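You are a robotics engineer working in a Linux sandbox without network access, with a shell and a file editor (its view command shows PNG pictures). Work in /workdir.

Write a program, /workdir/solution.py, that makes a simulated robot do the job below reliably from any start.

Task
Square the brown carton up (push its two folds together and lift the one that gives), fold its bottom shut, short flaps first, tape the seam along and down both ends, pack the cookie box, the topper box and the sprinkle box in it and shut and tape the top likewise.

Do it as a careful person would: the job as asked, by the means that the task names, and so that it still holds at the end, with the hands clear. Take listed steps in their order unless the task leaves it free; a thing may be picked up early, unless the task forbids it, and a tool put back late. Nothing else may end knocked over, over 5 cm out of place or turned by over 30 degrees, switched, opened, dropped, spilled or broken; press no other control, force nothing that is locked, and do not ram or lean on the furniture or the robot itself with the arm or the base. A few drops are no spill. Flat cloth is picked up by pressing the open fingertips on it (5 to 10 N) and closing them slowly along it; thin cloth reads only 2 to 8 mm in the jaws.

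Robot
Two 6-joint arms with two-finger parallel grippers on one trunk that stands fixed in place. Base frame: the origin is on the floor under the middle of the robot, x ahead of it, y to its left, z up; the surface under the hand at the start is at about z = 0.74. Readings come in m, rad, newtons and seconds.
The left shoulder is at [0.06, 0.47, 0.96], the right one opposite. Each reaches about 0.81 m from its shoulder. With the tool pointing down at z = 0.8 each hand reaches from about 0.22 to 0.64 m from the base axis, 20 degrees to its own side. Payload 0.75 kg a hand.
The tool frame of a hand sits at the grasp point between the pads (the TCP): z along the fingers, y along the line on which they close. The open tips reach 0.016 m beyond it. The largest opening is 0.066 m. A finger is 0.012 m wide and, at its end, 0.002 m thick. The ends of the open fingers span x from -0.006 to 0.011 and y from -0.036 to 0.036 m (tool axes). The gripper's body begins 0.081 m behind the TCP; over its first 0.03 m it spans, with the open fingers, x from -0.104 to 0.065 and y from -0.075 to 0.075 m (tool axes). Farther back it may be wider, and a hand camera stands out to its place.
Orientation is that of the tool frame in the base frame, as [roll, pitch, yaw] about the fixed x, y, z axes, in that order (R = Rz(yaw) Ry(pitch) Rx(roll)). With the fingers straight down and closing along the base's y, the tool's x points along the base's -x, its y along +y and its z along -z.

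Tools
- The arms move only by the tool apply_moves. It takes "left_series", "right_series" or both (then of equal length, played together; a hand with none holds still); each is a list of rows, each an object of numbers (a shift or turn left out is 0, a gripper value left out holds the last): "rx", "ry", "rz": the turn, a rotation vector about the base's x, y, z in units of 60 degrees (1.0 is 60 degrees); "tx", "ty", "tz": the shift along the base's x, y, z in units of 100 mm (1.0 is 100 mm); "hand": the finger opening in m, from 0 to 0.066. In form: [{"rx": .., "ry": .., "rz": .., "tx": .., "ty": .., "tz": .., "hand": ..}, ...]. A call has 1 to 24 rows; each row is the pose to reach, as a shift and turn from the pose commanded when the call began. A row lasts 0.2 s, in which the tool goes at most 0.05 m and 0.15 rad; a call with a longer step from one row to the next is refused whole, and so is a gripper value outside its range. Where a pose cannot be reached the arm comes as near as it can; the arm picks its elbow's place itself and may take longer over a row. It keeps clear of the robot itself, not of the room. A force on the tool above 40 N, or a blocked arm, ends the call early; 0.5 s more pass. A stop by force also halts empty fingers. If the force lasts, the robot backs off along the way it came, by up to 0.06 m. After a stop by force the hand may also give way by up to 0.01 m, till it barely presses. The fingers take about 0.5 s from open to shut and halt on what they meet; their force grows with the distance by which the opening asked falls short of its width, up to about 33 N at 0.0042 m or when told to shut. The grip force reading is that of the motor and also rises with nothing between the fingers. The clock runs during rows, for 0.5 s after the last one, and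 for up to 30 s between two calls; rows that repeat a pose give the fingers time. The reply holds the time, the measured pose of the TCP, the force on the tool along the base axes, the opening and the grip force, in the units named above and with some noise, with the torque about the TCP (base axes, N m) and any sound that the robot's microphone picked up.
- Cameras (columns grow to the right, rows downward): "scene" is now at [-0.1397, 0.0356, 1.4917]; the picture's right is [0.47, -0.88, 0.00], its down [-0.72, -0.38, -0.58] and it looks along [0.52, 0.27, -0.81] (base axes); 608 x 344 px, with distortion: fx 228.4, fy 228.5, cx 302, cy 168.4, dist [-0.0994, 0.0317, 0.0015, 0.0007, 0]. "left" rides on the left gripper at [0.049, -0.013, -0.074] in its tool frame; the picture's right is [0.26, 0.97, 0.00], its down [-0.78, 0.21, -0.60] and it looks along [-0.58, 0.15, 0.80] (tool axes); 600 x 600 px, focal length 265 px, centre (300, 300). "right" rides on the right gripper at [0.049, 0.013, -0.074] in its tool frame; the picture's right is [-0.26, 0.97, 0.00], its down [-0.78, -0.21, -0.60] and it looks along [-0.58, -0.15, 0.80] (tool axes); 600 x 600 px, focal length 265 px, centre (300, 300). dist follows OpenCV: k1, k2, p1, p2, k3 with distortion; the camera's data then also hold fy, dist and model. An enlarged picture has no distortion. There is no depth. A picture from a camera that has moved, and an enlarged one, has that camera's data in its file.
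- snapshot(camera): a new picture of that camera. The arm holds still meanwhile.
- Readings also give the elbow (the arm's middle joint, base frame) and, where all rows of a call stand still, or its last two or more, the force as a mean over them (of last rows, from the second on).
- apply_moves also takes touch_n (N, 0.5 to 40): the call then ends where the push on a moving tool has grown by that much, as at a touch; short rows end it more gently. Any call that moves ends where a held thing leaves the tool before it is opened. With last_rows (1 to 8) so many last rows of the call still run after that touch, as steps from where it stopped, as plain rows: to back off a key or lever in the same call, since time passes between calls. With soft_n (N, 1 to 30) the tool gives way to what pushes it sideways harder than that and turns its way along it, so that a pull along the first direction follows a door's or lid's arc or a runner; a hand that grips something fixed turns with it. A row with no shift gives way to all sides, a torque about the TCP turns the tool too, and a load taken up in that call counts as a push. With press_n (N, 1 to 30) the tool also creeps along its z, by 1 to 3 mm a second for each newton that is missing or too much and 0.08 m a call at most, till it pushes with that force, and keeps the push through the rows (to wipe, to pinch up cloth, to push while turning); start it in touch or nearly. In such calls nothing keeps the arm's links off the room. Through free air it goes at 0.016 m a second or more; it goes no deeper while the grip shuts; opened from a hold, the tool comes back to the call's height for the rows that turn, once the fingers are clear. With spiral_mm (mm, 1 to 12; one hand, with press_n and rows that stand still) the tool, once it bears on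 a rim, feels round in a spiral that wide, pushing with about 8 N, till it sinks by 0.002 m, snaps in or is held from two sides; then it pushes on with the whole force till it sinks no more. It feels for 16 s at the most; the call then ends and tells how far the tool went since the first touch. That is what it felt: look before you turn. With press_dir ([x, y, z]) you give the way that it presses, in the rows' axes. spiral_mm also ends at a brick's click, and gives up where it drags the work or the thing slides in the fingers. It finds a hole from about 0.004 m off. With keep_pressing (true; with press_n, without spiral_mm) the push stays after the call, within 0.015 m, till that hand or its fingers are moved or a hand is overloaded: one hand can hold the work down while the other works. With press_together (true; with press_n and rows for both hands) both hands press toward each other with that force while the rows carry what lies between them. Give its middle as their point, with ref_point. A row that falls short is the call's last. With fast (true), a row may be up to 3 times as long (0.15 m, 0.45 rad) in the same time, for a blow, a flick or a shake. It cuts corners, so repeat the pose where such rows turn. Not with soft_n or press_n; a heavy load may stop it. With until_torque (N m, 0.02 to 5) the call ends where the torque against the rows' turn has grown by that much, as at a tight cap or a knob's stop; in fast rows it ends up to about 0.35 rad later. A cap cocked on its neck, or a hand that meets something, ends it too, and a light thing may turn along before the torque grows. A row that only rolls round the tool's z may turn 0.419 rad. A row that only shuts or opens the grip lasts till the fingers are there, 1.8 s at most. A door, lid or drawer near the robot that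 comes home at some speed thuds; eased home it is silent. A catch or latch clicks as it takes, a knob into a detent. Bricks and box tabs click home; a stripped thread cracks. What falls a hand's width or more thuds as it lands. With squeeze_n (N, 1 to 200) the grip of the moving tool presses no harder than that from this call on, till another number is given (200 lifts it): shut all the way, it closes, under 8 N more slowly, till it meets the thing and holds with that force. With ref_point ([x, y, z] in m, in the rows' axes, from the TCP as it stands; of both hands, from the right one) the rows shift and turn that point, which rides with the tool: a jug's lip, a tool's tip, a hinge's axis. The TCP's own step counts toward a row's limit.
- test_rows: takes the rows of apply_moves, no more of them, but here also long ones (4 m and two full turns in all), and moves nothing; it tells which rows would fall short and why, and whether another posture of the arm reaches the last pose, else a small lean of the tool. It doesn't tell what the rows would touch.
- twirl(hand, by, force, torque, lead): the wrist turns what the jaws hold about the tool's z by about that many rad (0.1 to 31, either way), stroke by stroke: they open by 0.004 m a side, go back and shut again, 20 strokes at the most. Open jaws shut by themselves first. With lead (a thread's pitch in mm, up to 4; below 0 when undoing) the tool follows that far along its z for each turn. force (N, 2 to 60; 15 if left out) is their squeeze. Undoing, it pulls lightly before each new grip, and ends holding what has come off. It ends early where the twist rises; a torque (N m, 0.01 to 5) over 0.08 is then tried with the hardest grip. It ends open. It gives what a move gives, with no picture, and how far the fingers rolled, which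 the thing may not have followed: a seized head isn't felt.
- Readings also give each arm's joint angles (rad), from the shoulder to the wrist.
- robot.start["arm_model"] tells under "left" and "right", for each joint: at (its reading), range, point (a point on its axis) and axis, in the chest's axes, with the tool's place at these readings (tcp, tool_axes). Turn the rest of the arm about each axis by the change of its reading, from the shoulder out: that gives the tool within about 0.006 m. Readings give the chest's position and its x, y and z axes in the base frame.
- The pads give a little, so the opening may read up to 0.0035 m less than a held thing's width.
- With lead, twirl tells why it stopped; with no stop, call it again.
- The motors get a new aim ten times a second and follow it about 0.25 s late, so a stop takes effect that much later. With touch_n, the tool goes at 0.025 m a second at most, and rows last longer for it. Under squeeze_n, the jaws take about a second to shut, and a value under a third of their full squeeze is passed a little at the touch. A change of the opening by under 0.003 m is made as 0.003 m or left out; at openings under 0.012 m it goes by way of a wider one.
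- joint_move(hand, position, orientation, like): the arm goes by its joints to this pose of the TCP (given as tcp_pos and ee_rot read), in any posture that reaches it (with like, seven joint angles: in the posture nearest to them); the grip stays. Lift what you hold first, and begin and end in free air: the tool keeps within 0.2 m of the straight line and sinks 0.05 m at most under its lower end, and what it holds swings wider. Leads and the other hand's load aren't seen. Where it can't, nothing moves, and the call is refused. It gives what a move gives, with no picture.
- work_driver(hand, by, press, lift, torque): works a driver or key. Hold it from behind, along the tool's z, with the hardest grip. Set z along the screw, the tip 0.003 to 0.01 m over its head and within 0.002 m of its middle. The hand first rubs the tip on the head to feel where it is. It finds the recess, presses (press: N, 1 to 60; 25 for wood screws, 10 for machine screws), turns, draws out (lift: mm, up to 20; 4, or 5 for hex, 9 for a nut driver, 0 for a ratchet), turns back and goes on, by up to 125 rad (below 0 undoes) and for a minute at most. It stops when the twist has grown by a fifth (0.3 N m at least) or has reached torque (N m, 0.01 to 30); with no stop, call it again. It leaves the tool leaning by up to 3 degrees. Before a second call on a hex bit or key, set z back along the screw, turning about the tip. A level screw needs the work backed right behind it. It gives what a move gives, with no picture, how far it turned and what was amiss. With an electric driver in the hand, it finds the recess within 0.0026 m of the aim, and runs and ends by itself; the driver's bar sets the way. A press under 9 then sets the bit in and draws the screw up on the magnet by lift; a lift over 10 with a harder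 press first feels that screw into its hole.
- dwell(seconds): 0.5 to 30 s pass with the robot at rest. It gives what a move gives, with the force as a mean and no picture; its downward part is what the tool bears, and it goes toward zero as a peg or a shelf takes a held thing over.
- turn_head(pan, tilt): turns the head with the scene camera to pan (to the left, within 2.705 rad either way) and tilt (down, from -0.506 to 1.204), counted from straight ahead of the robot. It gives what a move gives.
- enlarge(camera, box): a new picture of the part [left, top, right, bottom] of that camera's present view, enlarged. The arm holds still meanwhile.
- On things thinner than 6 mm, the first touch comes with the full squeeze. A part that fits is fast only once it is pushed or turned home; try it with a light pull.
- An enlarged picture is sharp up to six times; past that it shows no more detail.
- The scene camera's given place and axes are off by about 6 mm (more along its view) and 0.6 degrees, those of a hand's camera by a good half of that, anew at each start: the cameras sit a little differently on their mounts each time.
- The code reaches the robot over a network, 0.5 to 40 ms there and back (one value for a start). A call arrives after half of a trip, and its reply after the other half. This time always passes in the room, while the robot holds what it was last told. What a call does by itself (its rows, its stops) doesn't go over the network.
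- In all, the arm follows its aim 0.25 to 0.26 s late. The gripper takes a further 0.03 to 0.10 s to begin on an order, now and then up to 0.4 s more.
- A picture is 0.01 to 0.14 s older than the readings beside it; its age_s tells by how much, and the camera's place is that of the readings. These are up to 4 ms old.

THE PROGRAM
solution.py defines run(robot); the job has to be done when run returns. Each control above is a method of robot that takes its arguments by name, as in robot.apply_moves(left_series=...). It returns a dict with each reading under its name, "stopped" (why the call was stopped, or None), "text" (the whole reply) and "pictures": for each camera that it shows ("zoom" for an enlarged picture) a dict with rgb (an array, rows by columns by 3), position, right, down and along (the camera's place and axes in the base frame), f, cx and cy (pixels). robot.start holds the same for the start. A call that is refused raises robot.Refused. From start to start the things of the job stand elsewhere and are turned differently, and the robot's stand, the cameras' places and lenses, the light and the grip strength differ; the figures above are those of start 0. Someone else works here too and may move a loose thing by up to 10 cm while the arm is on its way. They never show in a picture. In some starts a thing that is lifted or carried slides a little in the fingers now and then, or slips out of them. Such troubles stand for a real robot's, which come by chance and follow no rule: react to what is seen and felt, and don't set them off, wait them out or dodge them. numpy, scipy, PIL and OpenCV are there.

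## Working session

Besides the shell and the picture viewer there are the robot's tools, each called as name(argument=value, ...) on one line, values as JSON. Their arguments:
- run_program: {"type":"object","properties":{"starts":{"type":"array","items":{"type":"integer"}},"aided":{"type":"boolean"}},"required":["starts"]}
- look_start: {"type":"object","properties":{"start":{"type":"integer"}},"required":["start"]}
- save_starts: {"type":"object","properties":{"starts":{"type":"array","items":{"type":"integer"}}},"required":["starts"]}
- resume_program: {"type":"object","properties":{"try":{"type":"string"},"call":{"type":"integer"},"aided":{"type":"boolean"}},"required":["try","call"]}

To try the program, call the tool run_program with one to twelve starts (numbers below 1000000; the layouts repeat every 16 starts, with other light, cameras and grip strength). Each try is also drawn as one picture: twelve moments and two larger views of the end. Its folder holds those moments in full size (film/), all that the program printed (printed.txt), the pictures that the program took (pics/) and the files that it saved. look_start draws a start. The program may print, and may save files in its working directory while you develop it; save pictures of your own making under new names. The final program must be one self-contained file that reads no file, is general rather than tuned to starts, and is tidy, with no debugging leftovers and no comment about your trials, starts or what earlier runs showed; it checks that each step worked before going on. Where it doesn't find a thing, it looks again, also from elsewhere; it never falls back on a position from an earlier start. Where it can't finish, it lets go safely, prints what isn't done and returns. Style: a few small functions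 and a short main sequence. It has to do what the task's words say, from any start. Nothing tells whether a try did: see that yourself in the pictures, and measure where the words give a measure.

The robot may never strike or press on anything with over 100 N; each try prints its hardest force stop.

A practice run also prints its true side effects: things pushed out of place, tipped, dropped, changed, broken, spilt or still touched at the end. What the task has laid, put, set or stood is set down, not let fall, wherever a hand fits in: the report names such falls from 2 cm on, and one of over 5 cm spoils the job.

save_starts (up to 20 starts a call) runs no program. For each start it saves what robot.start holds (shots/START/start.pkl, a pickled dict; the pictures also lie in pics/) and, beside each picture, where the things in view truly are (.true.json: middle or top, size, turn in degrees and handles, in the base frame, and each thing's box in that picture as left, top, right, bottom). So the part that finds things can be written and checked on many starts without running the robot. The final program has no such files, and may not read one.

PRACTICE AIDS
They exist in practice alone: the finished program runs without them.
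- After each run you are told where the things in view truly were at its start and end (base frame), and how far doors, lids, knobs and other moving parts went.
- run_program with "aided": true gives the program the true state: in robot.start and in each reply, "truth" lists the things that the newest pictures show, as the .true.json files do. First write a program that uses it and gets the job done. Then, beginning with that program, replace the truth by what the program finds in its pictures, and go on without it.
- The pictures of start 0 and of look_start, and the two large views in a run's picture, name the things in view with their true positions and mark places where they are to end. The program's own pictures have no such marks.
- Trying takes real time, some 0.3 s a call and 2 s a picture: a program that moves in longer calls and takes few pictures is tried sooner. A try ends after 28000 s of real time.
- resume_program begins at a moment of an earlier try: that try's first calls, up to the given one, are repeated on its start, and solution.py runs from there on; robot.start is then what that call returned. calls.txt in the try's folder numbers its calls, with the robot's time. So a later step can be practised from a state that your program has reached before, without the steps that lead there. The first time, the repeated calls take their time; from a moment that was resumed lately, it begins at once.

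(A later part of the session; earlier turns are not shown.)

run_program(starts=[2004,2005,2006,2007,2008,2009,2010,2011,2012,2013,2014,2015])

```text
start 2004: the program ran to its end; ended at 694 s after 394 calls; force stops 0; side effects: none; picture: runs/079_start2004/film.png
truly, at the start (base frame, m): brown carton middle [0.365, 0.117, 0.742], turned -62.0 degrees; cookie box middle [0.338, 0.438, 0.759], turned -24.0 degrees; brown carton inside top [0.328, 0.097, 0.818], turned -62.0 degrees; topper box middle [0.596, 0.213, 0.757], turned -17.0 degrees; sprinkle box middle [0.576, -0.162, 0.758], turned 57.0 degrees; brown carton back bottom flap middle [0.36, -0.056, 0.751], turned to 0.0 degrees (shut 90.0, open 0.0); brown carton back wall middle [0.436, -0.015, 0.751], turned to 178.0 degrees (shut 90.0, open 0.0); brown carton front bottom flap middle [0.289, 0.076, 0.742], turned to 0.0 degrees (shut 90.0, open 0.0); brown carton left bottom flap middle [0.276, 0.109, 0.748], turned to 0.0 degrees (shut 90.0, open 0.0); brown carton back top flap middle [0.512, 0.026, 0.751], turned to 0.0 degrees (shut 90.0, open 0.0); brown carton left wall middle [0.348, 0.148, 0.748], turned to 2.0 degrees (shut 90.0, open 0.0); brown carton front top flap middle [0.441, 0.158, 0.742], turned to 0.0 degrees (shut 90.0, open 0.0); brown carton left top flap middle [0.421, 0.187, 0.748], turned to 0.0 degrees (shut 90.0, open 0.0); red tape gun middle [0.43, -0.326, 0.769], turned 14.0 degrees
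truly, at the end (base frame, m): brown carton middle [0.455, -0.1, 0.79], turned 133.0 degrees; cookie box middle [0.48, -0.007, 0.766], turned -138.0 degrees; topper box middle [0.525, -0.06, 0.763], turned -139.0 degrees; small dropper bottle middle [0.308, -0.529, 0.773], turned -115.0 degrees; small dropper bottle middle [0.348, -0.571, 0.773], turned -90.0 degrees; red tape gun middle [0.44, -0.334, 0.769], turned 11.0 degrees; small dropper bottle middle [0.308, -0.613, 0.773], turned -65.0 degrees; small dropper bottle middle [0.348, -0.655, 0.773], turned -115.0 degrees; colour holder middle [0.418, -0.655, 0.753], turned -90.0 degrees; small dropper bottle middle [0.308, -0.697, 0.773], turned -90.0 degrees; brown carton front top flap middle [0.483, -0.074, 0.838], turned to 90.2 degrees (shut 90.0, open 0.0); small dropper bottle middle [0.348, -0.739, 0.773], turned -65.0 degrees; brown carton left top flap middle [0.561, -0.102, 0.833], turned to 91.5 degrees (shut 90.0, open 0.0)
truly, parts that move: brown carton back bottom flap turns from 90 (shut) to 0 (open) degrees: 0 at the start, 0 to 90.6 on the way, 90 at the end; brown carton back wall turns from 90 (shut) to 0 (open) degrees: 178 at the start, 45 to 178 on the way, 90.2 at the end; brown carton front bottom flap turns from 90 (shut) to 0 (open) degrees: 0 at the start, -1.3 to 90.5 on the way, 90 at the end; brown carton left bottom flap turns from 90 (shut) to 0 (open) degrees: 0 at the start, -2.3 to 155.3 on the way, 89.7 at the end; brown carton back top flap turns from 90 (shut) to 0 (open) degrees: 0 at the start, -81.3 to 90.3 on the way, 90.3 at the end; brown carton left wall turns from 90 (shut) to 0 (open) degrees: 2 at the start, 2 to 135 on the way, 89.8 at the end; brown carton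 front top flap turns from 90 (shut) to 0 (open) degrees: 0 at the start, -91.2 to 90.3 on the way, 90.2 at the end; brown carton left top flap turns from 90 (shut) to 0 (open) degrees: 0 at the start, 0 to 152.1 on the way, 91.5 at the end
The carton is packed and taped.

start 2005: the program ran to its end; ended at 665 s after 383 calls; force stops 0; side effects: none; picture: runs/079_start2005/film.png
truly, at the start (base frame, m): brown carton middle [0.426, 0.137, 0.742], turned -83.0 degrees; cookie box middle [0.296, 0.398, 0.759], turned -134.0 degrees; brown carton inside top [0.384, 0.132, 0.818], turned -83.0 degrees; topper box middle [0.541, 0.361, 0.757], turned -118.0 degrees; sprinkle box middle [0.625, -0.099, 0.758], turned 102.0 degrees; brown carton back bottom flap middle [0.359, -0.022, 0.751], turned to 0.0 degrees (shut 90.0, open 0.0); brown carton back wall middle [0.444, -0.012, 0.751], turned to 178.0 degrees (shut 90.0, open 0.0); brown carton front bottom flap middle [0.34, 0.126, 0.742], turned to 0.0 degrees (shut 90.0, open 0.0); brown carton left bottom flap middle [0.34, 0.162, 0.748], turned to 0.0 degrees (shut 90.0, open 0.0); brown carton back top flap middle [0.53, -0.001, 0.751], turned to 0.0 degrees (shut 90.0, open 0.0); brown carton left wall middle [0.422, 0.172, 0.748], turned to 2.0 degrees (shut 90.0, open 0.0); brown carton left top flap middle [0.504, 0.182, 0.748], turned to 0.0 degrees (shut 90.0, open 0.0); brown carton front top flap middle [0.512, 0.147, 0.742], turned to 0.0 degrees (shut 90.0, open 0.0); red tape gun middle [0.463, -0.319, 0.769], turned 2.0 degrees
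truly, at the end (base frame, m): brown carton middle [0.431, -0.097, 0.79], turned 133.0 degrees; cookie box middle [0.451, -0.007, 0.766], turned 44.0 degrees; topper box middle [0.498, -0.059, 0.762], turned 42.0 degrees; small dropper bottle middle [0.308, -0.529, 0.773], turned -115.0 degrees; small dropper bottle middle [0.348, -0.571, 0.773], turned -90.0 degrees; small dropper bottle middle [0.308, -0.613, 0.773], turned -65.0 degrees; red tape gun middle [0.468, -0.327, 0.769], turned 2.0 degrees; small dropper bottle middle [0.348, -0.655, 0.773], turned -115.0 degrees; small dropper bottle middle [0.308, -0.697, 0.773], turned -90.0 degrees; colour holder middle [0.418, -0.655, 0.753], turned -90.0 degrees; brown carton front top flap middle [0.459, -0.071, 0.838], turned to 90.0 degrees (shut 90.0, open 0.0); small dropper bottle middle [0.348, -0.739, 0.773], turned -65.0 degrees; brown carton left top flap middle [0.539, -0.1, 0.834], turned to 90.5 degrees (shut 90.0, open 0.0)
truly, parts that move: brown carton back bottom flap turns from 90 (shut) to 0 (open) degrees: 0 at the start, 0 to 90.5 on the way, 90 at the end; brown carton back wall turns from 90 (shut) to 0 (open) degrees: 178 at the start, 45 to 178 on the way, 88.9 at the end; brown carton front bottom flap turns from 90 (shut) to 0 (open) degrees: 0 at the start, -1 to 90.5 on the way, 90 at the end; brown carton left bottom flap turns from 90 (shut) to 0 (open) degrees: 0 at the start, -1.5 to 154.8 on the way, 89.7 at the end; brown carton back top flap turns from 90 (shut) to 0 (open) degrees: 0 at the start, -81.4 to 90.3 on the way, 90.3 at the end; brown carton left wall turns from 90 (shut) to 0 (open) degrees: 2 at the start, 2 to 135 on the way, 91.1 at the end; brown carton left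 top flap turns from 90 (shut) to 0 (open) degrees: 0 at the start, 0 to 150.6 on the way, 90.5 at the end; brown carton front top flap turns from 90 (shut) to 0 (open) degrees: 0 at the start, -91.4 to 90.3 on the way, 90 at the end
The carton is packed and taped.

start 2006: the program ran to its end; ended at 866 s after 496 calls; force stops 0; side effects: none; picture: runs/079_start2006/film.png
truly, at the start (base frame, m): brown carton middle [0.464, 0.069, 0.742], turned -98.0 degrees; cookie box middle [0.72, 0.322, 0.759], turned -143.0 degrees; brown carton inside top [0.422, 0.075, 0.818], turned -98.0 degrees; topper box middle [0.686, 0.15, 0.757], turned 50.0 degrees; sprinkle box middle [0.633, -0.189, 0.758], turned 139.0 degrees; brown carton left bottom flap middle [0.387, 0.115, 0.748], turned to 0.0 degrees (shut 90.0, open 0.0); brown carton left wall middle [0.468, 0.104, 0.748], turned to 2.0 degrees (shut 90.0, open 0.0); brown carton back bottom flap middle [0.358, -0.067, 0.751], turned to 0.0 degrees (shut 90.0, open 0.0); brown carton front bottom flap middle [0.378, 0.081, 0.742], turned to 0.0 degrees (shut 90.0, open 0.0); brown carton left top flap middle [0.55, 0.093, 0.748], turned to 0.0 degrees (shut 90.0, open 0.0); brown carton back wall middle [0.443, -0.079, 0.751], turned to 178.0 degrees (shut 90.0, open 0.0); brown carton front top flap middle [0.549, 0.058, 0.742], turned to 0.0 degrees (shut 90.0, open 0.0); brown carton back top flap middle [0.529, -0.091, 0.751], turned to 0.0 degrees (shut 90.0, open 0.0)
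truly, at the end (base frame, m): brown carton middle [0.443, -0.108, 0.79], turned 133.0 degrees; cookie box middle [0.469, -0.017, 0.766], turned 43.0 degrees; brown carton inside top [0.5, -0.055, 0.748], turned 133.0 degrees; topper box middle [0.515, -0.07, 0.763], turned -138.0 degrees; small dropper bottle middle [0.408, -0.529, 0.773], turned -115.0 degrees; small dropper bottle middle [0.448, -0.571, 0.773], turned -90.0 degrees; small dropper bottle middle [0.408, -0.613, 0.773], turned -65.0 degrees; red tape gun middle [0.545, -0.337, 0.769], turned 7.0 degrees; small dropper bottle middle [0.448, -0.655, 0.773], turned -115.0 degrees; small dropper bottle middle [0.408, -0.697, 0.773], turned -90.0 degrees; brown carton front top flap middle [0.471, -0.082, 0.838], turned to 90.2 degrees (shut 90.0, open 0.0); brown carton left top flap middle [0.551, -0.11, 0.834], turned to 90.4 degrees (shut 90.0, open 0.0); colour holder middle [0.518, -0.655, 0.753], turned -90.0 degrees
truly, parts that move: brown carton left bottom flap turns from 90 (shut) to 0 (open) degrees: 0 at the start, 0 to 155 on the way, 89.7 at the end; brown carton left wall turns from 90 (shut) to 0 (open) degrees: 2 at the start, 2 to 135 on the way, 90.9 at the end; brown carton back bottom flap turns from 90 (shut) to 0 (open) degrees: 0 at the start, 0 to 90.5 on the way, 90 at the end; brown carton front bottom flap turns from 90 (shut) to 0 (open) degrees: 0 at the start, -0.9 to 90.5 on the way, 90 at the end; brown carton left top flap turns from 90 (shut) to 0 (open) degrees: 0 at the start, 0 to 150.5 on the way, 90.4 at the end; brown carton back wall turns from 90 (shut) to 0 (open) degrees: 178 at the start, 45 to 178 on the way, 89.1 at the end; brown carton front top flap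 turns from 90 (shut) to 0 (open) degrees: 0 at the start, -95.1 to 90.4 on the way, 90.2 at the end; brown carton back top flap turns from 90 (shut) to 0 (open) degrees: 0 at the start, -81.3 to 90.3 on the way, 90.3 at the end
Trouble: stopped in row 3 (right hand): the held thing left the tool; the commanded pose is now the measured one
The carton is packed and taped.

start 2007: the program ran to its end; ended at 695 s after 385 calls; force stops 0; side effects: none; picture: runs/079_start2007/film.png
truly, at the start (base frame, m): brown carton middle [0.419, 0.026, 0.742], turned -107.0 degrees; cookie box middle [0.391, 0.32, 0.759], turned -148.0 degrees; brown carton inside top [0.379, 0.038, 0.818], turned -107.0 degrees; topper box middle [0.512, 0.263, 0.757], turned 104.0 degrees; sprinkle box middle [0.634, -0.058, 0.758], turned -57.0 degrees; brown carton left bottom flap middle [0.351, 0.084, 0.748], turned to 0.0 degrees (shut 90.0, open 0.0); brown carton left wall middle [0.429, 0.059, 0.748], turned to 2.0 degrees (shut 90.0, open 0.0); brown carton back bottom flap middle [0.293, -0.092, 0.751], turned to 0.0 degrees (shut 90.0, open 0.0); brown carton front bottom flap middle [0.337, 0.051, 0.742], turned to 0.0 degrees (shut 90.0, open 0.0); brown carton back wall middle [0.375, -0.117, 0.751], turned to 178.0 degrees (shut 90.0, open 0.0); brown carton left top flap middle [0.508, 0.035, 0.748], turned to 0.0 degrees (shut 90.0, open 0.0); brown carton back top flap middle [0.458, -0.143, 0.751], turned to 0.0 degrees (shut 90.0, open 0.0); brown carton front top flap middle [0.502, 0.001, 0.742], turned to 0.0 degrees (shut 90.0, open 0.0)
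truly, at the end (base frame, m): brown carton middle [0.448, -0.103, 0.79], turned 133.0 degrees; cookie box middle [0.468, -0.017, 0.766], turned 44.0 degrees; topper box middle [0.517, -0.069, 0.763], turned 42.0 degrees; small dropper bottle middle [0.358, -0.529, 0.773], turned -115.0 degrees; small dropper bottle middle [0.398, -0.571, 0.773], turned -90.0 degrees; small dropper bottle middle [0.358, -0.613, 0.773], turned -65.0 degrees; small dropper bottle middle [0.398, -0.655, 0.773], turned -115.0 degrees; red tape gun middle [0.549, -0.282, 0.769], turned 24.0 degrees; small dropper bottle middle [0.358, -0.697, 0.773], turned -90.0 degrees; colour holder middle [0.468, -0.655, 0.753], turned -90.0 degrees; brown carton front top flap middle [0.476, -0.077, 0.838], turned to 90.2 degrees (shut 90.0, open 0.0); brown carton left top flap middle [0.557, -0.105, 0.834], turned to 90.6 degrees (shut 90.0, open 0.0); small dropper bottle middle [0.398, -0.739, 0.773], turned -65.0 degrees
truly, parts that move: brown carton left bottom flap turns from 90 (shut) to 0 (open) degrees: 0 at the start, -1.1 to 155.5 on the way, 89.7 at the end; brown carton left wall turns from 90 (shut) to 0 (open) degrees: 2 at the start, 2 to 135 on the way, 91.4 at the end; brown carton back bottom flap turns from 90 (shut) to 0 (open) degrees: 0 at the start, 0 to 90.5 on the way, 90 at the end; brown carton front bottom flap turns from 90 (shut) to 0 (open) degrees: 0 at the start, -0.8 to 90.5 on the way, 90 at the end; brown carton back wall turns from 90 (shut) to 0 (open) degrees: 178 at the start, 45 to 178 on the way, 88.6 at the end; brown carton left top flap turns from 90 (shut) to 0 (open) degrees: 0 at the start, 0 to 150.7 on the way, 90.6 at the end; brown carton back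 top flap turns from 90 (shut) to 0 (open) degrees: 0 at the start, -81.5 to 90.3 on the way, 90.3 at the end; brown carton front top flap turns from 90 (shut) to 0 (open) degrees: 0 at the start, -91.7 to 90.4 on the way, 90.2 at the end
The carton is packed and taped.

start 2008: the program ran to its end; ended at 677 s after 390 calls; force stops 0; side effects: none; picture: runs/079_start2008/film.png
truly, at the start (base frame, m): brown carton middle [0.423, 0.14, 0.742], turned -90.0 degrees; cookie box middle [0.437, 0.342, 0.759], turned 0.0 degrees; brown carton inside top [0.381, 0.14, 0.818], turned -90.0 degrees; topper box middle [0.613, 0.227, 0.757], turned -118.0 degrees; sprinkle box middle [0.621, -0.114, 0.758], turned -77.0 degrees; brown carton left bottom flap middle [0.34, 0.175, 0.748], turned to 0.0 degrees (shut 90.0, open 0.0); brown carton left wall middle [0.423, 0.175, 0.748], turned to 2.0 degrees (shut 90.0, open 0.0); brown carton back bottom flap middle [0.337, -0.01, 0.751], turned to 0.0 degrees (shut 90.0, open 0.0); brown carton left top flap middle [0.505, 0.175, 0.748], turned to 0.0 degrees (shut 90.0, open 0.0); brown carton front bottom flap middle [0.337, 0.14, 0.742], turned to 0.0 degrees (shut 90.0, open 0.0); brown carton back wall middle [0.423, -0.01, 0.751], turned to 178.0 degrees (shut 90.0, open 0.0); brown carton front top flap middle [0.509, 0.14, 0.742], turned to 0.0 degrees (shut 90.0, open 0.0); brown carton back top flap middle [0.509, -0.01, 0.751], turned to 0.0 degrees (shut 90.0, open 0.0); red tape gun middle [0.452, -0.321, 0.769], turned 10.0 degrees
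truly, at the end (base frame, m): brown carton middle [0.448, -0.095, 0.79], turned 134.0 degrees; cookie box middle [0.47, -0.004, 0.766], turned -137.0 degrees; topper box middle [0.519, -0.059, 0.763], turned 43.0 degrees; small dropper bottle middle [0.358, -0.529, 0.773], turned -115.0 degrees; small dropper bottle middle [0.398, -0.571, 0.773], turned -90.0 degrees; red tape gun middle [0.461, -0.327, 0.769], turned 9.0 degrees; small dropper bottle middle [0.358, -0.613, 0.773], turned -65.0 degrees; small dropper bottle middle [0.398, -0.655, 0.773], turned -115.0 degrees; small dropper bottle middle [0.358, -0.697, 0.773], turned -90.0 degrees; colour holder middle [0.468, -0.655, 0.753], turned -90.0 degrees; brown carton front top flap middle [0.475, -0.068, 0.838], turned to 90.2 degrees (shut 90.0, open 0.0); small dropper bottle middle [0.398, -0.739, 0.773], turned -65.0 degrees; brown carton left top flap middle [0.556, -0.095, 0.834], turned to 90.8 degrees (shut 90.0, open 0.0)
truly, parts that move: brown carton left bottom flap turns from 90 (shut) to 0 (open) degrees: 0 at the start, -0.6 to 155.7 on the way, 89.7 at the end; brown carton left wall turns from 90 (shut) to 0 (open) degrees: 2 at the start, 2 to 135 on the way, 91.2 at the end; brown carton back bottom flap turns from 90 (shut) to 0 (open) degrees: 0 at the start, 0 to 90.5 on the way, 90 at the end; brown carton left top flap turns from 90 (shut) to 0 (open) degrees: 0 at the start, 0 to 151 on the way, 90.8 at the end; brown carton front bottom flap turns from 90 (shut) to 0 (open) degrees: 0 at the start, -1 to 90.5 on the way, 90 at the end; brown carton back wall turns from 90 (shut) to 0 (open) degrees: 178 at the start, 45 to 178 on the way, 88.8 at the end; brown carton front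 top flap turns from 90 (shut) to 0 (open) degrees: 0 at the start, -92 to 90.4 on the way, 90.2 at the end; brown carton back top flap turns from 90 (shut) to 0 (open) degrees: 0 at the start, -81.4 to 90.3 on the way, 90.2 at the end
The carton is packed and taped.

start 2009: the program ran to its end; ended at 650 s after 379 calls; force stops 0; side effects: none; picture: runs/079_start2009/film.png
truly, at the start (base frame, m): brown carton middle [0.403, 0.156, 0.742], turned -79.0 degrees; cookie box middle [0.357, 0.359, 0.759], turned -105.0 degrees; brown carton inside top [0.362, 0.148, 0.818], turned -79.0 degrees; topper box middle [0.617, 0.263, 0.757], turned 78.0 degrees; sprinkle box middle [0.537, -0.158, 0.758], turned 6.0 degrees; brown carton back bottom flap middle [0.347, -0.008, 0.751], turned to 0.0 degrees (shut 90.0, open 0.0); brown carton back wall middle [0.432, 0.009, 0.751], turned to 178.0 degrees (shut 90.0, open 0.0); brown carton front bottom flap middle [0.319, 0.139, 0.742], turned to 0.0 degrees (shut 90.0, open 0.0); brown carton left bottom flap middle [0.316, 0.175, 0.748], turned to 0.0 degrees (shut 90.0, open 0.0); brown carton back top flap middle [0.517, 0.025, 0.751], turned to 0.0 degrees (shut 90.0, open 0.0); brown carton left wall middle [0.397, 0.19, 0.748], turned to 2.0 degrees (shut 90.0, open 0.0); brown carton front top flap middle [0.488, 0.172, 0.742], turned to 0.0 degrees (shut 90.0, open 0.0); brown carton left top flap middle [0.477, 0.206, 0.748], turned to 0.0 degrees (shut 90.0, open 0.0); red tape gun middle [0.456, -0.324, 0.769], turned 4.0 degrees
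truly, at the end (base frame, m): brown carton middle [0.451, -0.107, 0.79], turned 133.0 degrees; cookie box middle [0.476, -0.013, 0.766], turned -137.0 degrees; topper box middle [0.518, -0.07, 0.763], turned 43.0 degrees; small dropper bottle middle [0.358, -0.529, 0.773], turned -115.0 degrees; small dropper bottle middle [0.398, -0.571, 0.773], turned -90.0 degrees; red tape gun middle [0.465, -0.334, 0.769], turned 2.0 degrees; small dropper bottle middle [0.358, -0.613, 0.773], turned -65.0 degrees; small dropper bottle middle [0.398, -0.655, 0.773], turned -115.0 degrees; small dropper bottle middle [0.358, -0.697, 0.773], turned -90.0 degrees; colour holder middle [0.468, -0.655, 0.753], turned -90.0 degrees; brown carton front top flap middle [0.478, -0.081, 0.838], turned to 90.2 degrees (shut 90.0, open 0.0); brown carton left top flap middle [0.557, -0.108, 0.833], turned to 91.4 degrees (shut 90.0, open 0.0); small dropper bottle middle [0.398, -0.739, 0.773], turned -65.0 degrees
truly, parts that move: brown carton back bottom flap turns from 90 (shut) to 0 (open) degrees: 0 at the start, 0 to 90.6 on the way, 90 at the end; brown carton back wall turns from 90 (shut) to 0 (open) degrees: 178 at the start, 45 to 178 on the way, 90.1 at the end; brown carton front bottom flap turns from 90 (shut) to 0 (open) degrees: 0 at the start, -0.7 to 90.6 on the way, 90 at the end; brown carton left bottom flap turns from 90 (shut) to 0 (open) degrees: 0 at the start, 0 to 155 on the way, 89.7 at the end; brown carton back top flap turns from 90 (shut) to 0 (open) degrees: 0 at the start, -80.1 to 90.3 on the way, 90.3 at the end; brown carton left wall turns from 90 (shut) to 0 (open) degrees: 2 at the start, 2 to 135 on the way, 89.9 at the end; brown carton front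 top flap turns from 90 (shut) to 0 (open) degrees: 0 at the start, -93 to 90.3 on the way, 90.2 at the end; brown carton left top flap turns from 90 (shut) to 0 (open) degrees: 0 at the start, 0 to 152 on the way, 91.4 at the end
The carton is packed and taped.

start 2010: the program ran to its end; ended at 691 s after 381 calls; force stops 0; side effects: none; picture: runs/079_start2010/film.png
truly, at the start (base frame, m): brown carton middle [0.392, 0.167, 0.742], turned 1.0 degrees; cookie box middle [0.548, 0.383, 0.759], turned -126.0 degrees; brown carton inside top [0.392, 0.125, 0.818], turned 1.0 degrees; topper box middle [0.391, 0.394, 0.757], turned -60.0 degrees; sprinkle box middle [0.55, -0.141, 0.758], turned 77.0 degrees; brown carton left top flap middle [0.356, 0.249, 0.748], turned to 0.0 degrees (shut 90.0, open 0.0); brown carton front top flap middle [0.391, 0.253, 0.742], turned to 0.0 degrees (shut 90.0, open 0.0); brown carton left bottom flap middle [0.357, 0.084, 0.748], turned to 0.0 degrees (shut 90.0, open 0.0); brown carton front bottom flap middle [0.392, 0.081, 0.742], turned to 0.1 degrees (shut 90.0, open 0.0); brown carton left wall middle [0.357, 0.167, 0.748], turned to 2.0 degrees (shut 90.0, open 0.0); brown carton back top flap middle [0.541, 0.255, 0.751], turned to 0.0 degrees (shut 90.0, open 0.0); brown carton back bottom flap middle [0.542, 0.082, 0.751], turned to 0.0 degrees (shut 90.0, open 0.0); brown carton back wall middle [0.542, 0.168, 0.751], turned to 178.0 degrees (shut 90.0, open 0.0); red tape gun middle [0.445, -0.319, 0.769], turned 0.0 degrees
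truly, at the end (base frame, m): brown carton middle [0.446, -0.101, 0.79], turned 133.0 degrees; cookie box middle [0.482, -0.006, 0.766], turned 43.0 degrees; topper box middle [0.525, -0.063, 0.763], turned -139.0 degrees; small dropper bottle middle [0.358, -0.529, 0.773], turned -115.0 degrees; red tape gun middle [0.445, -0.326, 0.769], turned 1.0 degrees; small dropper bottle middle [0.398, -0.571, 0.773], turned -90.0 degrees; small dropper bottle middle [0.358, -0.613, 0.773], turned -65.0 degrees; small dropper bottle middle [0.398, -0.655, 0.773], turned -115.0 degrees; small dropper bottle middle [0.358, -0.697, 0.773], turned -90.0 degrees; colour holder middle [0.468, -0.655, 0.753], turned -90.0 degrees; brown carton front top flap middle [0.473, -0.075, 0.838], turned to 90.2 degrees (shut 90.0, open 0.0); small dropper bottle middle [0.398, -0.739, 0.773], turned -65.0 degrees; brown carton left top flap middle [0.555, -0.103, 0.834], turned to 90.2 degrees (shut 90.0, open 0.0)
truly, parts that move: brown carton left top flap turns from 90 (shut) to 0 (open) degrees: 0 at the start, 0 to 149.9 on the way, 90.2 at the end; brown carton front top flap turns from 90 (shut) to 0 (open) degrees: 0 at the start, -91.9 to 90.4 on the way, 90.2 at the end; brown carton left bottom flap turns from 90 (shut) to 0 (open) degrees: 0 at the start, -0.4 to 155.7 on the way, 89.7 at the end; brown carton front bottom flap turns from 90 (shut) to 0 (open) degrees: 0.1 at the start, -0.9 to 90.5 on the way, 90 at the end; brown carton left wall turns from 90 (shut) to 0 (open) degrees: 2 at the start, 2 to 135 on the way, 91.8 at the end; brown carton back top flap turns from 90 (shut) to 0 (open) degrees: 0 at the start, -81.1 to 90.3 on the way, 90.3 at the end; brown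 carton back bottom flap turns from 90 (shut) to 0 (open) degrees: 0 at the start, 0 to 90.5 on the way, 90 at the end; brown carton back wall turns from 90 (shut) to 0 (open) degrees: 178 at the start, 45 to 178 on the way, 88.2 at the end
The carton is packed and taped.

start 2011: the program ran to its end; ended at 714 s after 408 calls; force stops 0; side effects: none; picture: runs/079_start2011/film.png
truly, at the start (base frame, m): brown carton middle [0.423, 0.14, 0.742], turned -90.0 degrees; cookie box middle [0.619, 0.215, 0.759], turned -132.0 degrees; brown carton inside top [0.381, 0.14, 0.818], turned -90.0 degrees; topper box middle [0.625, 0.426, 0.757], turned 88.0 degrees; sprinkle box middle [0.505, -0.179, 0.758], turned 169.0 degrees; brown carton back bottom flap middle [0.337, -0.01, 0.751], turned to 0.0 degrees (shut 90.0, open 0.0); brown carton back wall middle [0.423, -0.01, 0.751], turned to 178.0 degrees (shut 90.0, open 0.0); brown carton back top flap middle [0.509, -0.01, 0.751], turned to 0.0 degrees (shut 90.0, open 0.0); brown carton front bottom flap middle [0.337, 0.14, 0.742], turned to 0.0 degrees (shut 90.0, open 0.0); brown carton left bottom flap middle [0.341, 0.175, 0.748], turned to 0.0 degrees (shut 90.0, open 0.0); brown carton left wall middle [0.423, 0.175, 0.748], turned to 2.0 degrees (shut 90.0, open 0.0); brown carton front top flap middle [0.509, 0.14, 0.742], turned to 0.0 degrees (shut 90.0, open 0.0); red tape gun middle [0.452, -0.321, 0.769], turned 10.0 degrees; brown carton left top flap middle [0.505, 0.175, 0.748], turned to 0.0 degrees (shut 90.0, open 0.0)
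truly, at the end (base frame, m): brown carton middle [0.46, -0.104, 0.79], turned 133.0 degrees; cookie box middle [0.483, -0.015, 0.766], turned -137.0 degrees; topper box middle [0.531, -0.066, 0.763], turned 42.0 degrees; small dropper bottle middle [0.358, -0.529, 0.773], turned -115.0 degrees; red tape gun middle [0.454, -0.329, 0.769], turned 7.0 degrees; small dropper bottle middle [0.398, -0.571, 0.773], turned -90.0 degrees; small dropper bottle middle [0.358, -0.613, 0.773], turned -65.0 degrees; small dropper bottle middle [0.398, -0.655, 0.773], turned -115.0 degrees; small dropper bottle middle [0.358, -0.697, 0.773], turned -90.0 degrees; colour holder middle [0.468, -0.655, 0.753], turned -90.0 degrees; brown carton front top flap middle [0.487, -0.078, 0.838], turned to 90.3 degrees (shut 90.0, open 0.0); small dropper bottle middle [0.398, -0.739, 0.773], turned -65.0 degrees; brown carton left top flap middle [0.568, -0.106, 0.833], turned to 91.0 degrees (shut 90.0, open 0.0)
truly, parts that move: brown carton back bottom flap turns from 90 (shut) to 0 (open) degrees: 0 at the start, -3.3 to 90.5 on the way, 90 at the end; brown carton back wall turns from 90 (shut) to 0 (open) degrees: 178 at the start, 46.6 to 178 on the way, 89 at the end; brown carton back top flap turns from 90 (shut) to 0 (open) degrees: 0 at the start, -80.3 to 90.3 on the way, 90.3 at the end; brown carton front bottom flap turns from 90 (shut) to 0 (open) degrees: 0 at the start, -0.4 to 90.5 on the way, 90 at the end; brown carton left bottom flap turns from 90 (shut) to 0 (open) degrees: 0 at the start, -1.1 to 155.4 on the way, 89.7 at the end; brown carton left wall turns from 90 (shut) to 0 (open) degrees: 2 at the start, 2 to 133.4 on the way, 91 at the end; brown carton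 front top flap turns from 90 (shut) to 0 (open) degrees: 0 at the start, -94.4 to 90.4 on the way, 90.3 at the end; brown carton left top flap turns from 90 (shut) to 0 (open) degrees: 0 at the start, 0 to 151.4 on the way, 91 at the end
The carton is packed and taped.

start 2012: the program ran to its end; ended at 651 s after 383 calls; force stops 0; side effects: none; picture: runs/079_start2012/film.png
truly, at the start (base frame, m): cookie box middle [0.378, 0.411, 0.759], turned -59.0 degrees; brown carton inside top [0.441, 0.164, 0.818], turned -118.0 degrees; topper box middle [0.621, 0.362, 0.757], turned -39.0 degrees; sprinkle box middle [0.548, -0.12, 0.758], turned 45.0 degrees; brown carton back bottom flap middle [0.333, 0.051, 0.751], turned to 0.0 degrees (shut 90.0, open 0.0); brown carton back wall middle [0.409, 0.011, 0.751], turned to 178.0 degrees (shut 90.0, open 0.0); brown carton back top flap middle [0.486, -0.028, 0.751], turned to 0.0 degrees (shut 90.0, open 0.0); brown carton front bottom flap middle [0.402, 0.184, 0.742], turned to 0.0 degrees (shut 90.0, open 0.0); brown carton left bottom flap middle [0.422, 0.214, 0.748], turned to 0.0 degrees (shut 90.0, open 0.0); brown carton left wall middle [0.495, 0.175, 0.748], turned to 2.0 degrees (shut 90.0, open 0.0); brown carton front top flap middle [0.555, 0.104, 0.742], turned to 0.0 degrees (shut 90.0, open 0.0); brown carton left top flap middle [0.568, 0.137, 0.748], turned to 0.0 degrees (shut 90.0, open 0.0); red tape gun middle [0.438, -0.314, 0.769], turned 18.0 degrees
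truly, at the end (base frame, m): brown carton middle [0.442, -0.104, 0.79], turned 131.0 degrees; cookie box middle [0.471, -0.014, 0.766], turned -140.0 degrees; topper box middle [0.522, -0.065, 0.763], turned -140.0 degrees; small dropper bottle middle [0.358, -0.529, 0.773], turned -115.0 degrees; red tape gun middle [0.444, -0.321, 0.769], turned 16.0 degrees; small dropper bottle middle [0.398, -0.571, 0.773], turned -90.0 degrees; small dropper bottle middle [0.358, -0.613, 0.773], turned -65.0 degrees; small dropper bottle middle [0.398, -0.655, 0.773], turned -115.0 degrees; small dropper bottle middle [0.358, -0.697, 0.773], turned -90.0 degrees; colour holder middle [0.468, -0.655, 0.753], turned -90.0 degrees; brown carton front top flap middle [0.471, -0.079, 0.838], turned to 90.2 degrees (shut 90.0, open 0.0); brown carton left top flap middle [0.547, -0.109, 0.833], turned to 91.4 degrees (shut 90.0, open 0.0); small dropper bottle middle [0.398, -0.739, 0.773], turned -65.0 degrees
truly, parts that move: brown carton back bottom flap turns from 90 (shut) to 0 (open) degrees: 0 at the start, 0 to 90.7 on the way, 90 at the end; brown carton back wall turns from 90 (shut) to 0 (open) degrees: 178 at the start, 45 to 178 on the way, 90.9 at the end; brown carton back top flap turns from 90 (shut) to 0 (open) degrees: 0 at the start, -80.8 to 90.3 on the way, 90.3 at the end; brown carton front bottom flap turns from 90 (shut) to 0 (open) degrees: 0 at the start, -1.7 to 90.6 on the way, 90 at the end; brown carton left bottom flap turns from 90 (shut) to 0 (open) degrees: 0 at the start, -1.5 to 155.7 on the way, 89.7 at the end; brown carton left wall turns from 90 (shut) to 0 (open) degrees: 2 at the start, 2 to 135 on the way, 89.1 at the end; brown carton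 front top flap turns from 90 (shut) to 0 (open) degrees: 0 at the start, -91.2 to 90.4 on the way, 90.2 at the end; brown carton left top flap turns from 90 (shut) to 0 (open) degrees: 0 at the start, 0 to 152 on the way, 91.4 at the end
The carton is packed and taped.

start 2013: the program ran to its end; ended at 686 s after 373 calls; force stops 0; side effects: none; picture: runs/079_start2013/film.png
truly, at the start (base frame, m): brown carton middle [0.324, 0.243, 0.742], turned -80.0 degrees; cookie box middle [0.449, 0.414, 0.759], turned 170.0 degrees; brown carton inside top [0.282, 0.236, 0.818], turned -80.0 degrees; topper box middle [0.596, 0.278, 0.757], turned 12.0 degrees; sprinkle box middle [0.572, -0.066, 0.758], turned -8.0 degrees; brown carton back bottom flap middle [0.265, 0.08, 0.751], turned to 0.0 degrees (shut 90.0, open 0.0); brown carton back wall middle [0.35, 0.096, 0.751], turned to 178.0 degrees (shut 90.0, open 0.0); brown carton left wall middle [0.317, 0.278, 0.748], turned to 2.0 degrees (shut 90.0, open 0.0); brown carton left top flap middle [0.398, 0.292, 0.748], turned to 0.0 degrees (shut 90.0, open 0.0); brown carton back top flap middle [0.435, 0.111, 0.751], turned to 0.0 degrees (shut 90.0, open 0.0); brown carton left bottom flap middle [0.236, 0.263, 0.748], turned to 0.0 degrees (shut 90.0, open 0.0); brown carton front top flap middle [0.409, 0.259, 0.742], turned to 0.0 degrees (shut 90.0, open 0.0); brown carton front bottom flap middle [0.239, 0.228, 0.742], turned to 0.0 degrees (shut 90.0, open 0.0); red tape gun middle [0.412, -0.208, 0.769], turned 0.0 degrees
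truly, at the end (base frame, m): brown carton middle [0.455, -0.075, 0.79], turned 138.0 degrees; cookie box middle [0.47, 0.018, 0.766], turned 47.0 degrees; brown carton inside top [0.506, -0.018, 0.748], turned 138.0 degrees; topper box middle [0.525, -0.028, 0.763], turned -132.0 degrees; small dropper bottle middle [0.308, -0.429, 0.773], turned -115.0 degrees; small dropper bottle middle [0.348, -0.471, 0.773], turned -90.0 degrees; small dropper bottle middle [0.308, -0.513, 0.773], turned -65.0 degrees; small dropper bottle middle [0.348, -0.555, 0.773], turned -115.0 degrees; small dropper bottle middle [0.308, -0.597, 0.773], turned -90.0 degrees; colour holder middle [0.418, -0.555, 0.753], turned -90.0 degrees; red tape gun middle [0.421, -0.223, 0.769], turned -3.0 degrees; small dropper bottle middle [0.348, -0.639, 0.773], turned -65.0 degrees; small dropper bottle middle [0.308, -0.681, 0.773], turned -115.0 degrees; striped tea towel middle [0.607, -0.546, 0.767], its own corners [[0.62, -0.404, 0.766], [0.542, -0.546, 0.745], [0.688, -0.648, 0.747], [0.678, -0.562, 0.745]], 20% lying open; towel tray middle [0.593, -0.555, 0.752], turned -90.0 degrees; brown carton right wall middle [0.424, 0.057, 0.79], turned to 90.0 degrees (shut 90.0, open 0.0)
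truly, parts that move: brown carton back bottom flap turns from 90 (shut) to 0 (open) degrees: 0 at the start, 0 to 90.6 on the way, 90 at the end; brown carton back wall turns from 90 (shut) to 0 (open) degrees: 178 at the start, 45 to 178 on the way, 90 at the end; brown carton left wall turns from 90 (shut) to 0 (open) degrees: 2 at the start, 2 to 135 on the way, 90 at the end; brown carton left top flap turns from 90 (shut) to 0 (open) degrees: 0 at the start, 0 to 151.9 on the way, 91.4 at the end; brown carton back top flap turns from 90 (shut) to 0 (open) degrees: 0 at the start, -81.4 to 90.3 on the way, 90.3 at the end; brown carton left bottom flap turns from 90 (shut) to 0 (open) degrees: 0 at the start, -1.8 to 155 on the way, 89.7 at the end; brown carton front top flap turns from 90 (shut) to 0 (open) degrees: 0 at the start, -93.2 to 90.4 on the way, 90.2 at the end; brown carton front bottom flap turns from 90 (shut) to 0 (open) degrees: 0 at the start, -0.7 to 90.6 on the way, 90 at the end
The carton is packed and taped.

start 2014: the program ran to its end; ended at 731 s after 407 calls; force stops 0; side effects: none; picture: runs/079_start2014/film.png
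truly, at the start (base frame, m): brown carton middle [0.388, 0.118, 0.742], turned -49.0 degrees; cookie box middle [0.324, 0.354, 0.759], turned 106.0 degrees; brown carton inside top [0.356, 0.091, 0.818], turned -49.0 degrees; topper box middle [0.671, 0.388, 0.757], turned -119.0 degrees; sprinkle box middle [0.681, -0.229, 0.758], turned 101.0 degrees; brown carton back bottom flap middle [0.42, -0.052, 0.751], turned to 0.0 degrees (shut 90.0, open 0.0); brown carton front bottom flap middle [0.322, 0.062, 0.742], turned to 0.0 degrees (shut 90.0, open 0.0); brown carton left bottom flap middle [0.302, 0.091, 0.748], turned to 0.0 degrees (shut 90.0, open 0.0); brown carton back wall middle [0.485, 0.005, 0.751], turned to 178.0 degrees (shut 90.0, open 0.0); brown carton left wall middle [0.365, 0.145, 0.748], turned to 2.0 degrees (shut 90.0, open 0.0); brown carton back top flap middle [0.551, 0.061, 0.751], turned to 0.0 degrees (shut 90.0, open 0.0); brown carton front top flap middle [0.453, 0.174, 0.742], turned to 0.0 degrees (shut 90.0, open 0.0); brown carton left top flap middle [0.427, 0.198, 0.748], turned to 0.0 degrees (shut 90.0, open 0.0); red tape gun middle [0.396, -0.309, 0.769], turned 25.0 degrees; carton leaflet middle [0.743, 0.068, 0.873], turned -86.0 degrees
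truly, at the end (base frame, m): brown carton middle [0.436, -0.102, 0.79], turned 134.0 degrees; cookie box middle [0.459, -0.009, 0.766], turned 42.0 degrees; topper box middle [0.508, -0.064, 0.763], turned 44.0 degrees; sprinkle box middle [0.458, -0.023, 0.803], turned 44.0 degrees; small dropper bottle middle [0.308, -0.529, 0.773], turned -115.0 degrees; red tape gun middle [0.398, -0.317, 0.769], turned 24.0 degrees; small dropper bottle middle [0.348, -0.571, 0.773], turned -90.0 degrees; small dropper bottle middle [0.308, -0.613, 0.773], turned -65.0 degrees; small dropper bottle middle [0.348, -0.655, 0.773], turned -115.0 degrees; small dropper bottle middle [0.308, -0.697, 0.773], turned -90.0 degrees; colour holder middle [0.418, -0.655, 0.753], turned -90.0 degrees; brown carton front top flap middle [0.464, -0.076, 0.838], turned to 90.0 degrees (shut 90.0, open 0.0); small dropper bottle middle [0.348, -0.739, 0.773], turned -65.0 degrees; brown carton left top flap middle [0.544, -0.102, 0.834], turned to 90.3 degrees (shut 90.0, open 0.0)
truly, parts that move: brown carton back bottom flap turns from 90 (shut) to 0 (open) degrees: 0 at the start, 0 to 90.5 on the way, 90 at the end; brown carton front bottom flap turns from 90 (shut) to 0 (open) degrees: 0 at the start, -1.2 to 90.5 on the way, 90 at the end; brown carton left bottom flap turns from 90 (shut) to 0 (open) degrees: 0 at the start, -1.1 to 154.8 on the way, 89.7 at the end; brown carton back wall turns from 90 (shut) to 0 (open) degrees: 178 at the start, 45 to 178 on the way, 89.4 at the end; brown carton left wall turns from 90 (shut) to 0 (open) degrees: 2 at the start, 2 to 135 on the way, 90.6 at the end; brown carton back top flap turns from 90 (shut) to 0 (open) degrees: 0 at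 the start, -82.3 to 90.3 on the way, 90.1 at the end; brown carton front top flap turns from 90 (shut) to 0 (open) degrees: 0 at the start, -92.6 to 90.3 on the way, 90 at the end; brown carton left top flap turns from 90 (shut) to 0 (open) degrees: 0 at the start, 0 to 150.3 on the way, 90.3 at the end
Trouble: the carton does not slide to where it is taped
The carton is packed and taped.

start 2015: the program ran to its end; ended at 806 s after 445 calls; force stops 0; side effects: none; picture: runs/079_start2015/film.png
truly, at the start (base frame, m): brown carton middle [0.444, 0.106, 0.742], turned -83.0 degrees; cookie box middle [0.398, 0.349, 0.759], turned 34.0 degrees; brown carton inside top [0.402, 0.101, 0.818], turned -83.0 degrees; topper box middle [0.6, 0.415, 0.757], turned 54.0 degrees; sprinkle box middle [0.659, -0.224, 0.758], turned 99.0 degrees; brown carton left bottom flap middle [0.357, 0.131, 0.748], turned to 0.0 degrees (shut 90.0, open 0.0); brown carton left wall middle [0.439, 0.141, 0.748], turned to 2.0 degrees (shut 90.0, open 0.0); brown carton back bottom flap middle [0.376, -0.053, 0.751], turned to 0.0 degrees (shut 90.0, open 0.0); brown carton front bottom flap middle [0.358, 0.095, 0.742], turned to 0.0 degrees (shut 90.0, open 0.0); brown carton left top flap middle [0.521, 0.151, 0.748], turned to 0.0 degrees (shut 90.0, open 0.0); brown carton front top flap middle [0.529, 0.117, 0.742], turned to 0.0 degrees (shut 90.0, open 0.0); brown carton back wall middle [0.462, -0.043, 0.751], turned to 178.0 degrees (shut 90.0, open 0.0); brown carton back top flap middle [0.548, -0.032, 0.751], turned to 0.0 degrees (shut 90.0, open 0.0); red tape gun middle [0.451, -0.331, 0.769], turned 11.0 degrees
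truly, at the end (base frame, m): brown carton middle [0.455, -0.113, 0.79], turned 132.0 degrees; cookie box middle [0.481, -0.023, 0.766], turned -138.0 degrees; topper box middle [0.525, -0.077, 0.763], turned -139.0 degrees; small dropper bottle middle [0.358, -0.529, 0.773], turned -115.0 degrees; small dropper bottle middle [0.398, -0.571, 0.773], turned -90.0 degrees; red tape gun middle [0.456, -0.34, 0.769], turned 11.0 degrees; small dropper bottle middle [0.358, -0.613, 0.773], turned -65.0 degrees; small dropper bottle middle [0.398, -0.655, 0.773], turned -115.0 degrees; small dropper bottle middle [0.358, -0.697, 0.773], turned -90.0 degrees; colour holder middle [0.468, -0.655, 0.753], turned -90.0 degrees; brown carton front top flap middle [0.483, -0.087, 0.838], turned to 90.3 degrees (shut 90.0, open 0.0); brown carton left top flap middle [0.563, -0.117, 0.834], turned to 90.4 degrees (shut 90.0, open 0.0); small dropper bottle middle [0.398, -0.739, 0.773], turned -65.0 degrees
truly, parts that move: brown carton left bottom flap turns from 90 (shut) to 0 (open) degrees: 0 at the start, -2.6 to 155.1 on the way, 89.7 at the end; brown carton left wall turns from 90 (shut) to 0 (open) degrees: 2 at the start, 2 to 135 on the way, 91.1 at the end; brown carton back bottom flap turns from 90 (shut) to 0 (open) degrees: 0 at the start, 0 to 90.5 on the way, 90 at the end; brown carton front bottom flap turns from 90 (shut) to 0 (open) degrees: 0 at the start, -0.7 to 90.5 on the way, 90 at the end; brown carton left top flap turns from 90 (shut) to 0 (open) degrees: 0 at the start, 0 to 150.4 on the way, 90.4 at the end; brown carton front top flap turns from 90 (shut) to 0 (open) degrees: 0 at the start, -94.7 to 90.7 on the way, 90.3 at the end; brown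 carton back wall turns from 90 (shut) to 0 (open) degrees: 178 at the start, 45 to 178 on the way, 88.9 at the end; brown carton back top flap turns from 90 (shut) to 0 (open) degrees: 0 at the start, -82.1 to 90.3 on the way, 90.3 at the end
Trouble: the gun does not sit in the hand as it should
The carton is packed and taped.
```

```bash
cd /workdir; cmp solution.py final_079.py && echo same; cat dev/fin.py; python dev/fin.py 079
```

```text
same
import sys,glob,cv2,numpy as np,re
from PIL import Image
# fin run-prefix : for each try, the last tape check of the bottom and of the top (from above, from behind)
rows=[]
for r in sorted(g for a in sys.argv[1:] for g in glob.glob(f'/workdir/runs/{a}*')):
    fs=sorted(glob.glob(r+'/pics/*.png')); n=[int(f.split('/')[-1].split('_')[0]) for f in fs]; k=[f.split('_')[-1][0] for f in fs]
    o=np.argsort(n,kind='stable'); fs,n,k=[fs[i] for i in o],[n[i] for i in o],[k[i] for i in o]
    import json
    cks=[i for i in range(3,len(fs)) if k[i]=='r' and k[i-1]=='z' and k[i-2]=='z' and n[i-1]-n[i-2]<=2 and json.load(open(fs[i][:-3]+'json'))['position'][0]>.44 and abs(json.load(open(fs[i][:-3]+'json'))['position'][1]+.2)<.14 and json.load(open(fs[i][:-3]+'json'))['position'][2]>.93]
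    zs=[json.load(open(fs[i][:-3]+'json'))['position'][2] for i in cks]
    bot=[i for i,z in zip(cks,zs) if z>.99]; top=[i for i,z in zip(cks,zs) if z<=.99]; ims=[]
    for L in(bot,top):
        for j in(-1,0):
            if not L: ims.append(np.zeros((170,170,3),'uint8')); continue
            im=np.array(Image.open(fs[L[-1]+j]).convert('RGB')); im=((im/255.)**.8*255).astype('uint8')
            H,W=im.shape[:2]; im=im[:,W//2-H//2:W//2+H//2] if j else im[180:520,230:570]
            im=cv2.resize(im,(170,170),interpolation=cv2.INTER_AREA)
            if j: cv2.putText(im,r.split('start')[1]+' x%d'%len(L),(2,12),0,.45,(0,0,255))
            ims.append(im)
    rows.append(np.hstack(ims))
if len(rows)%2: rows.append(rows[0]*0)
Image.fromarray(np.vstack([np.hstack(rows[i:i+2]) for i in range(0,len(rows),2)])).save('/workdir/v/a.png')
```

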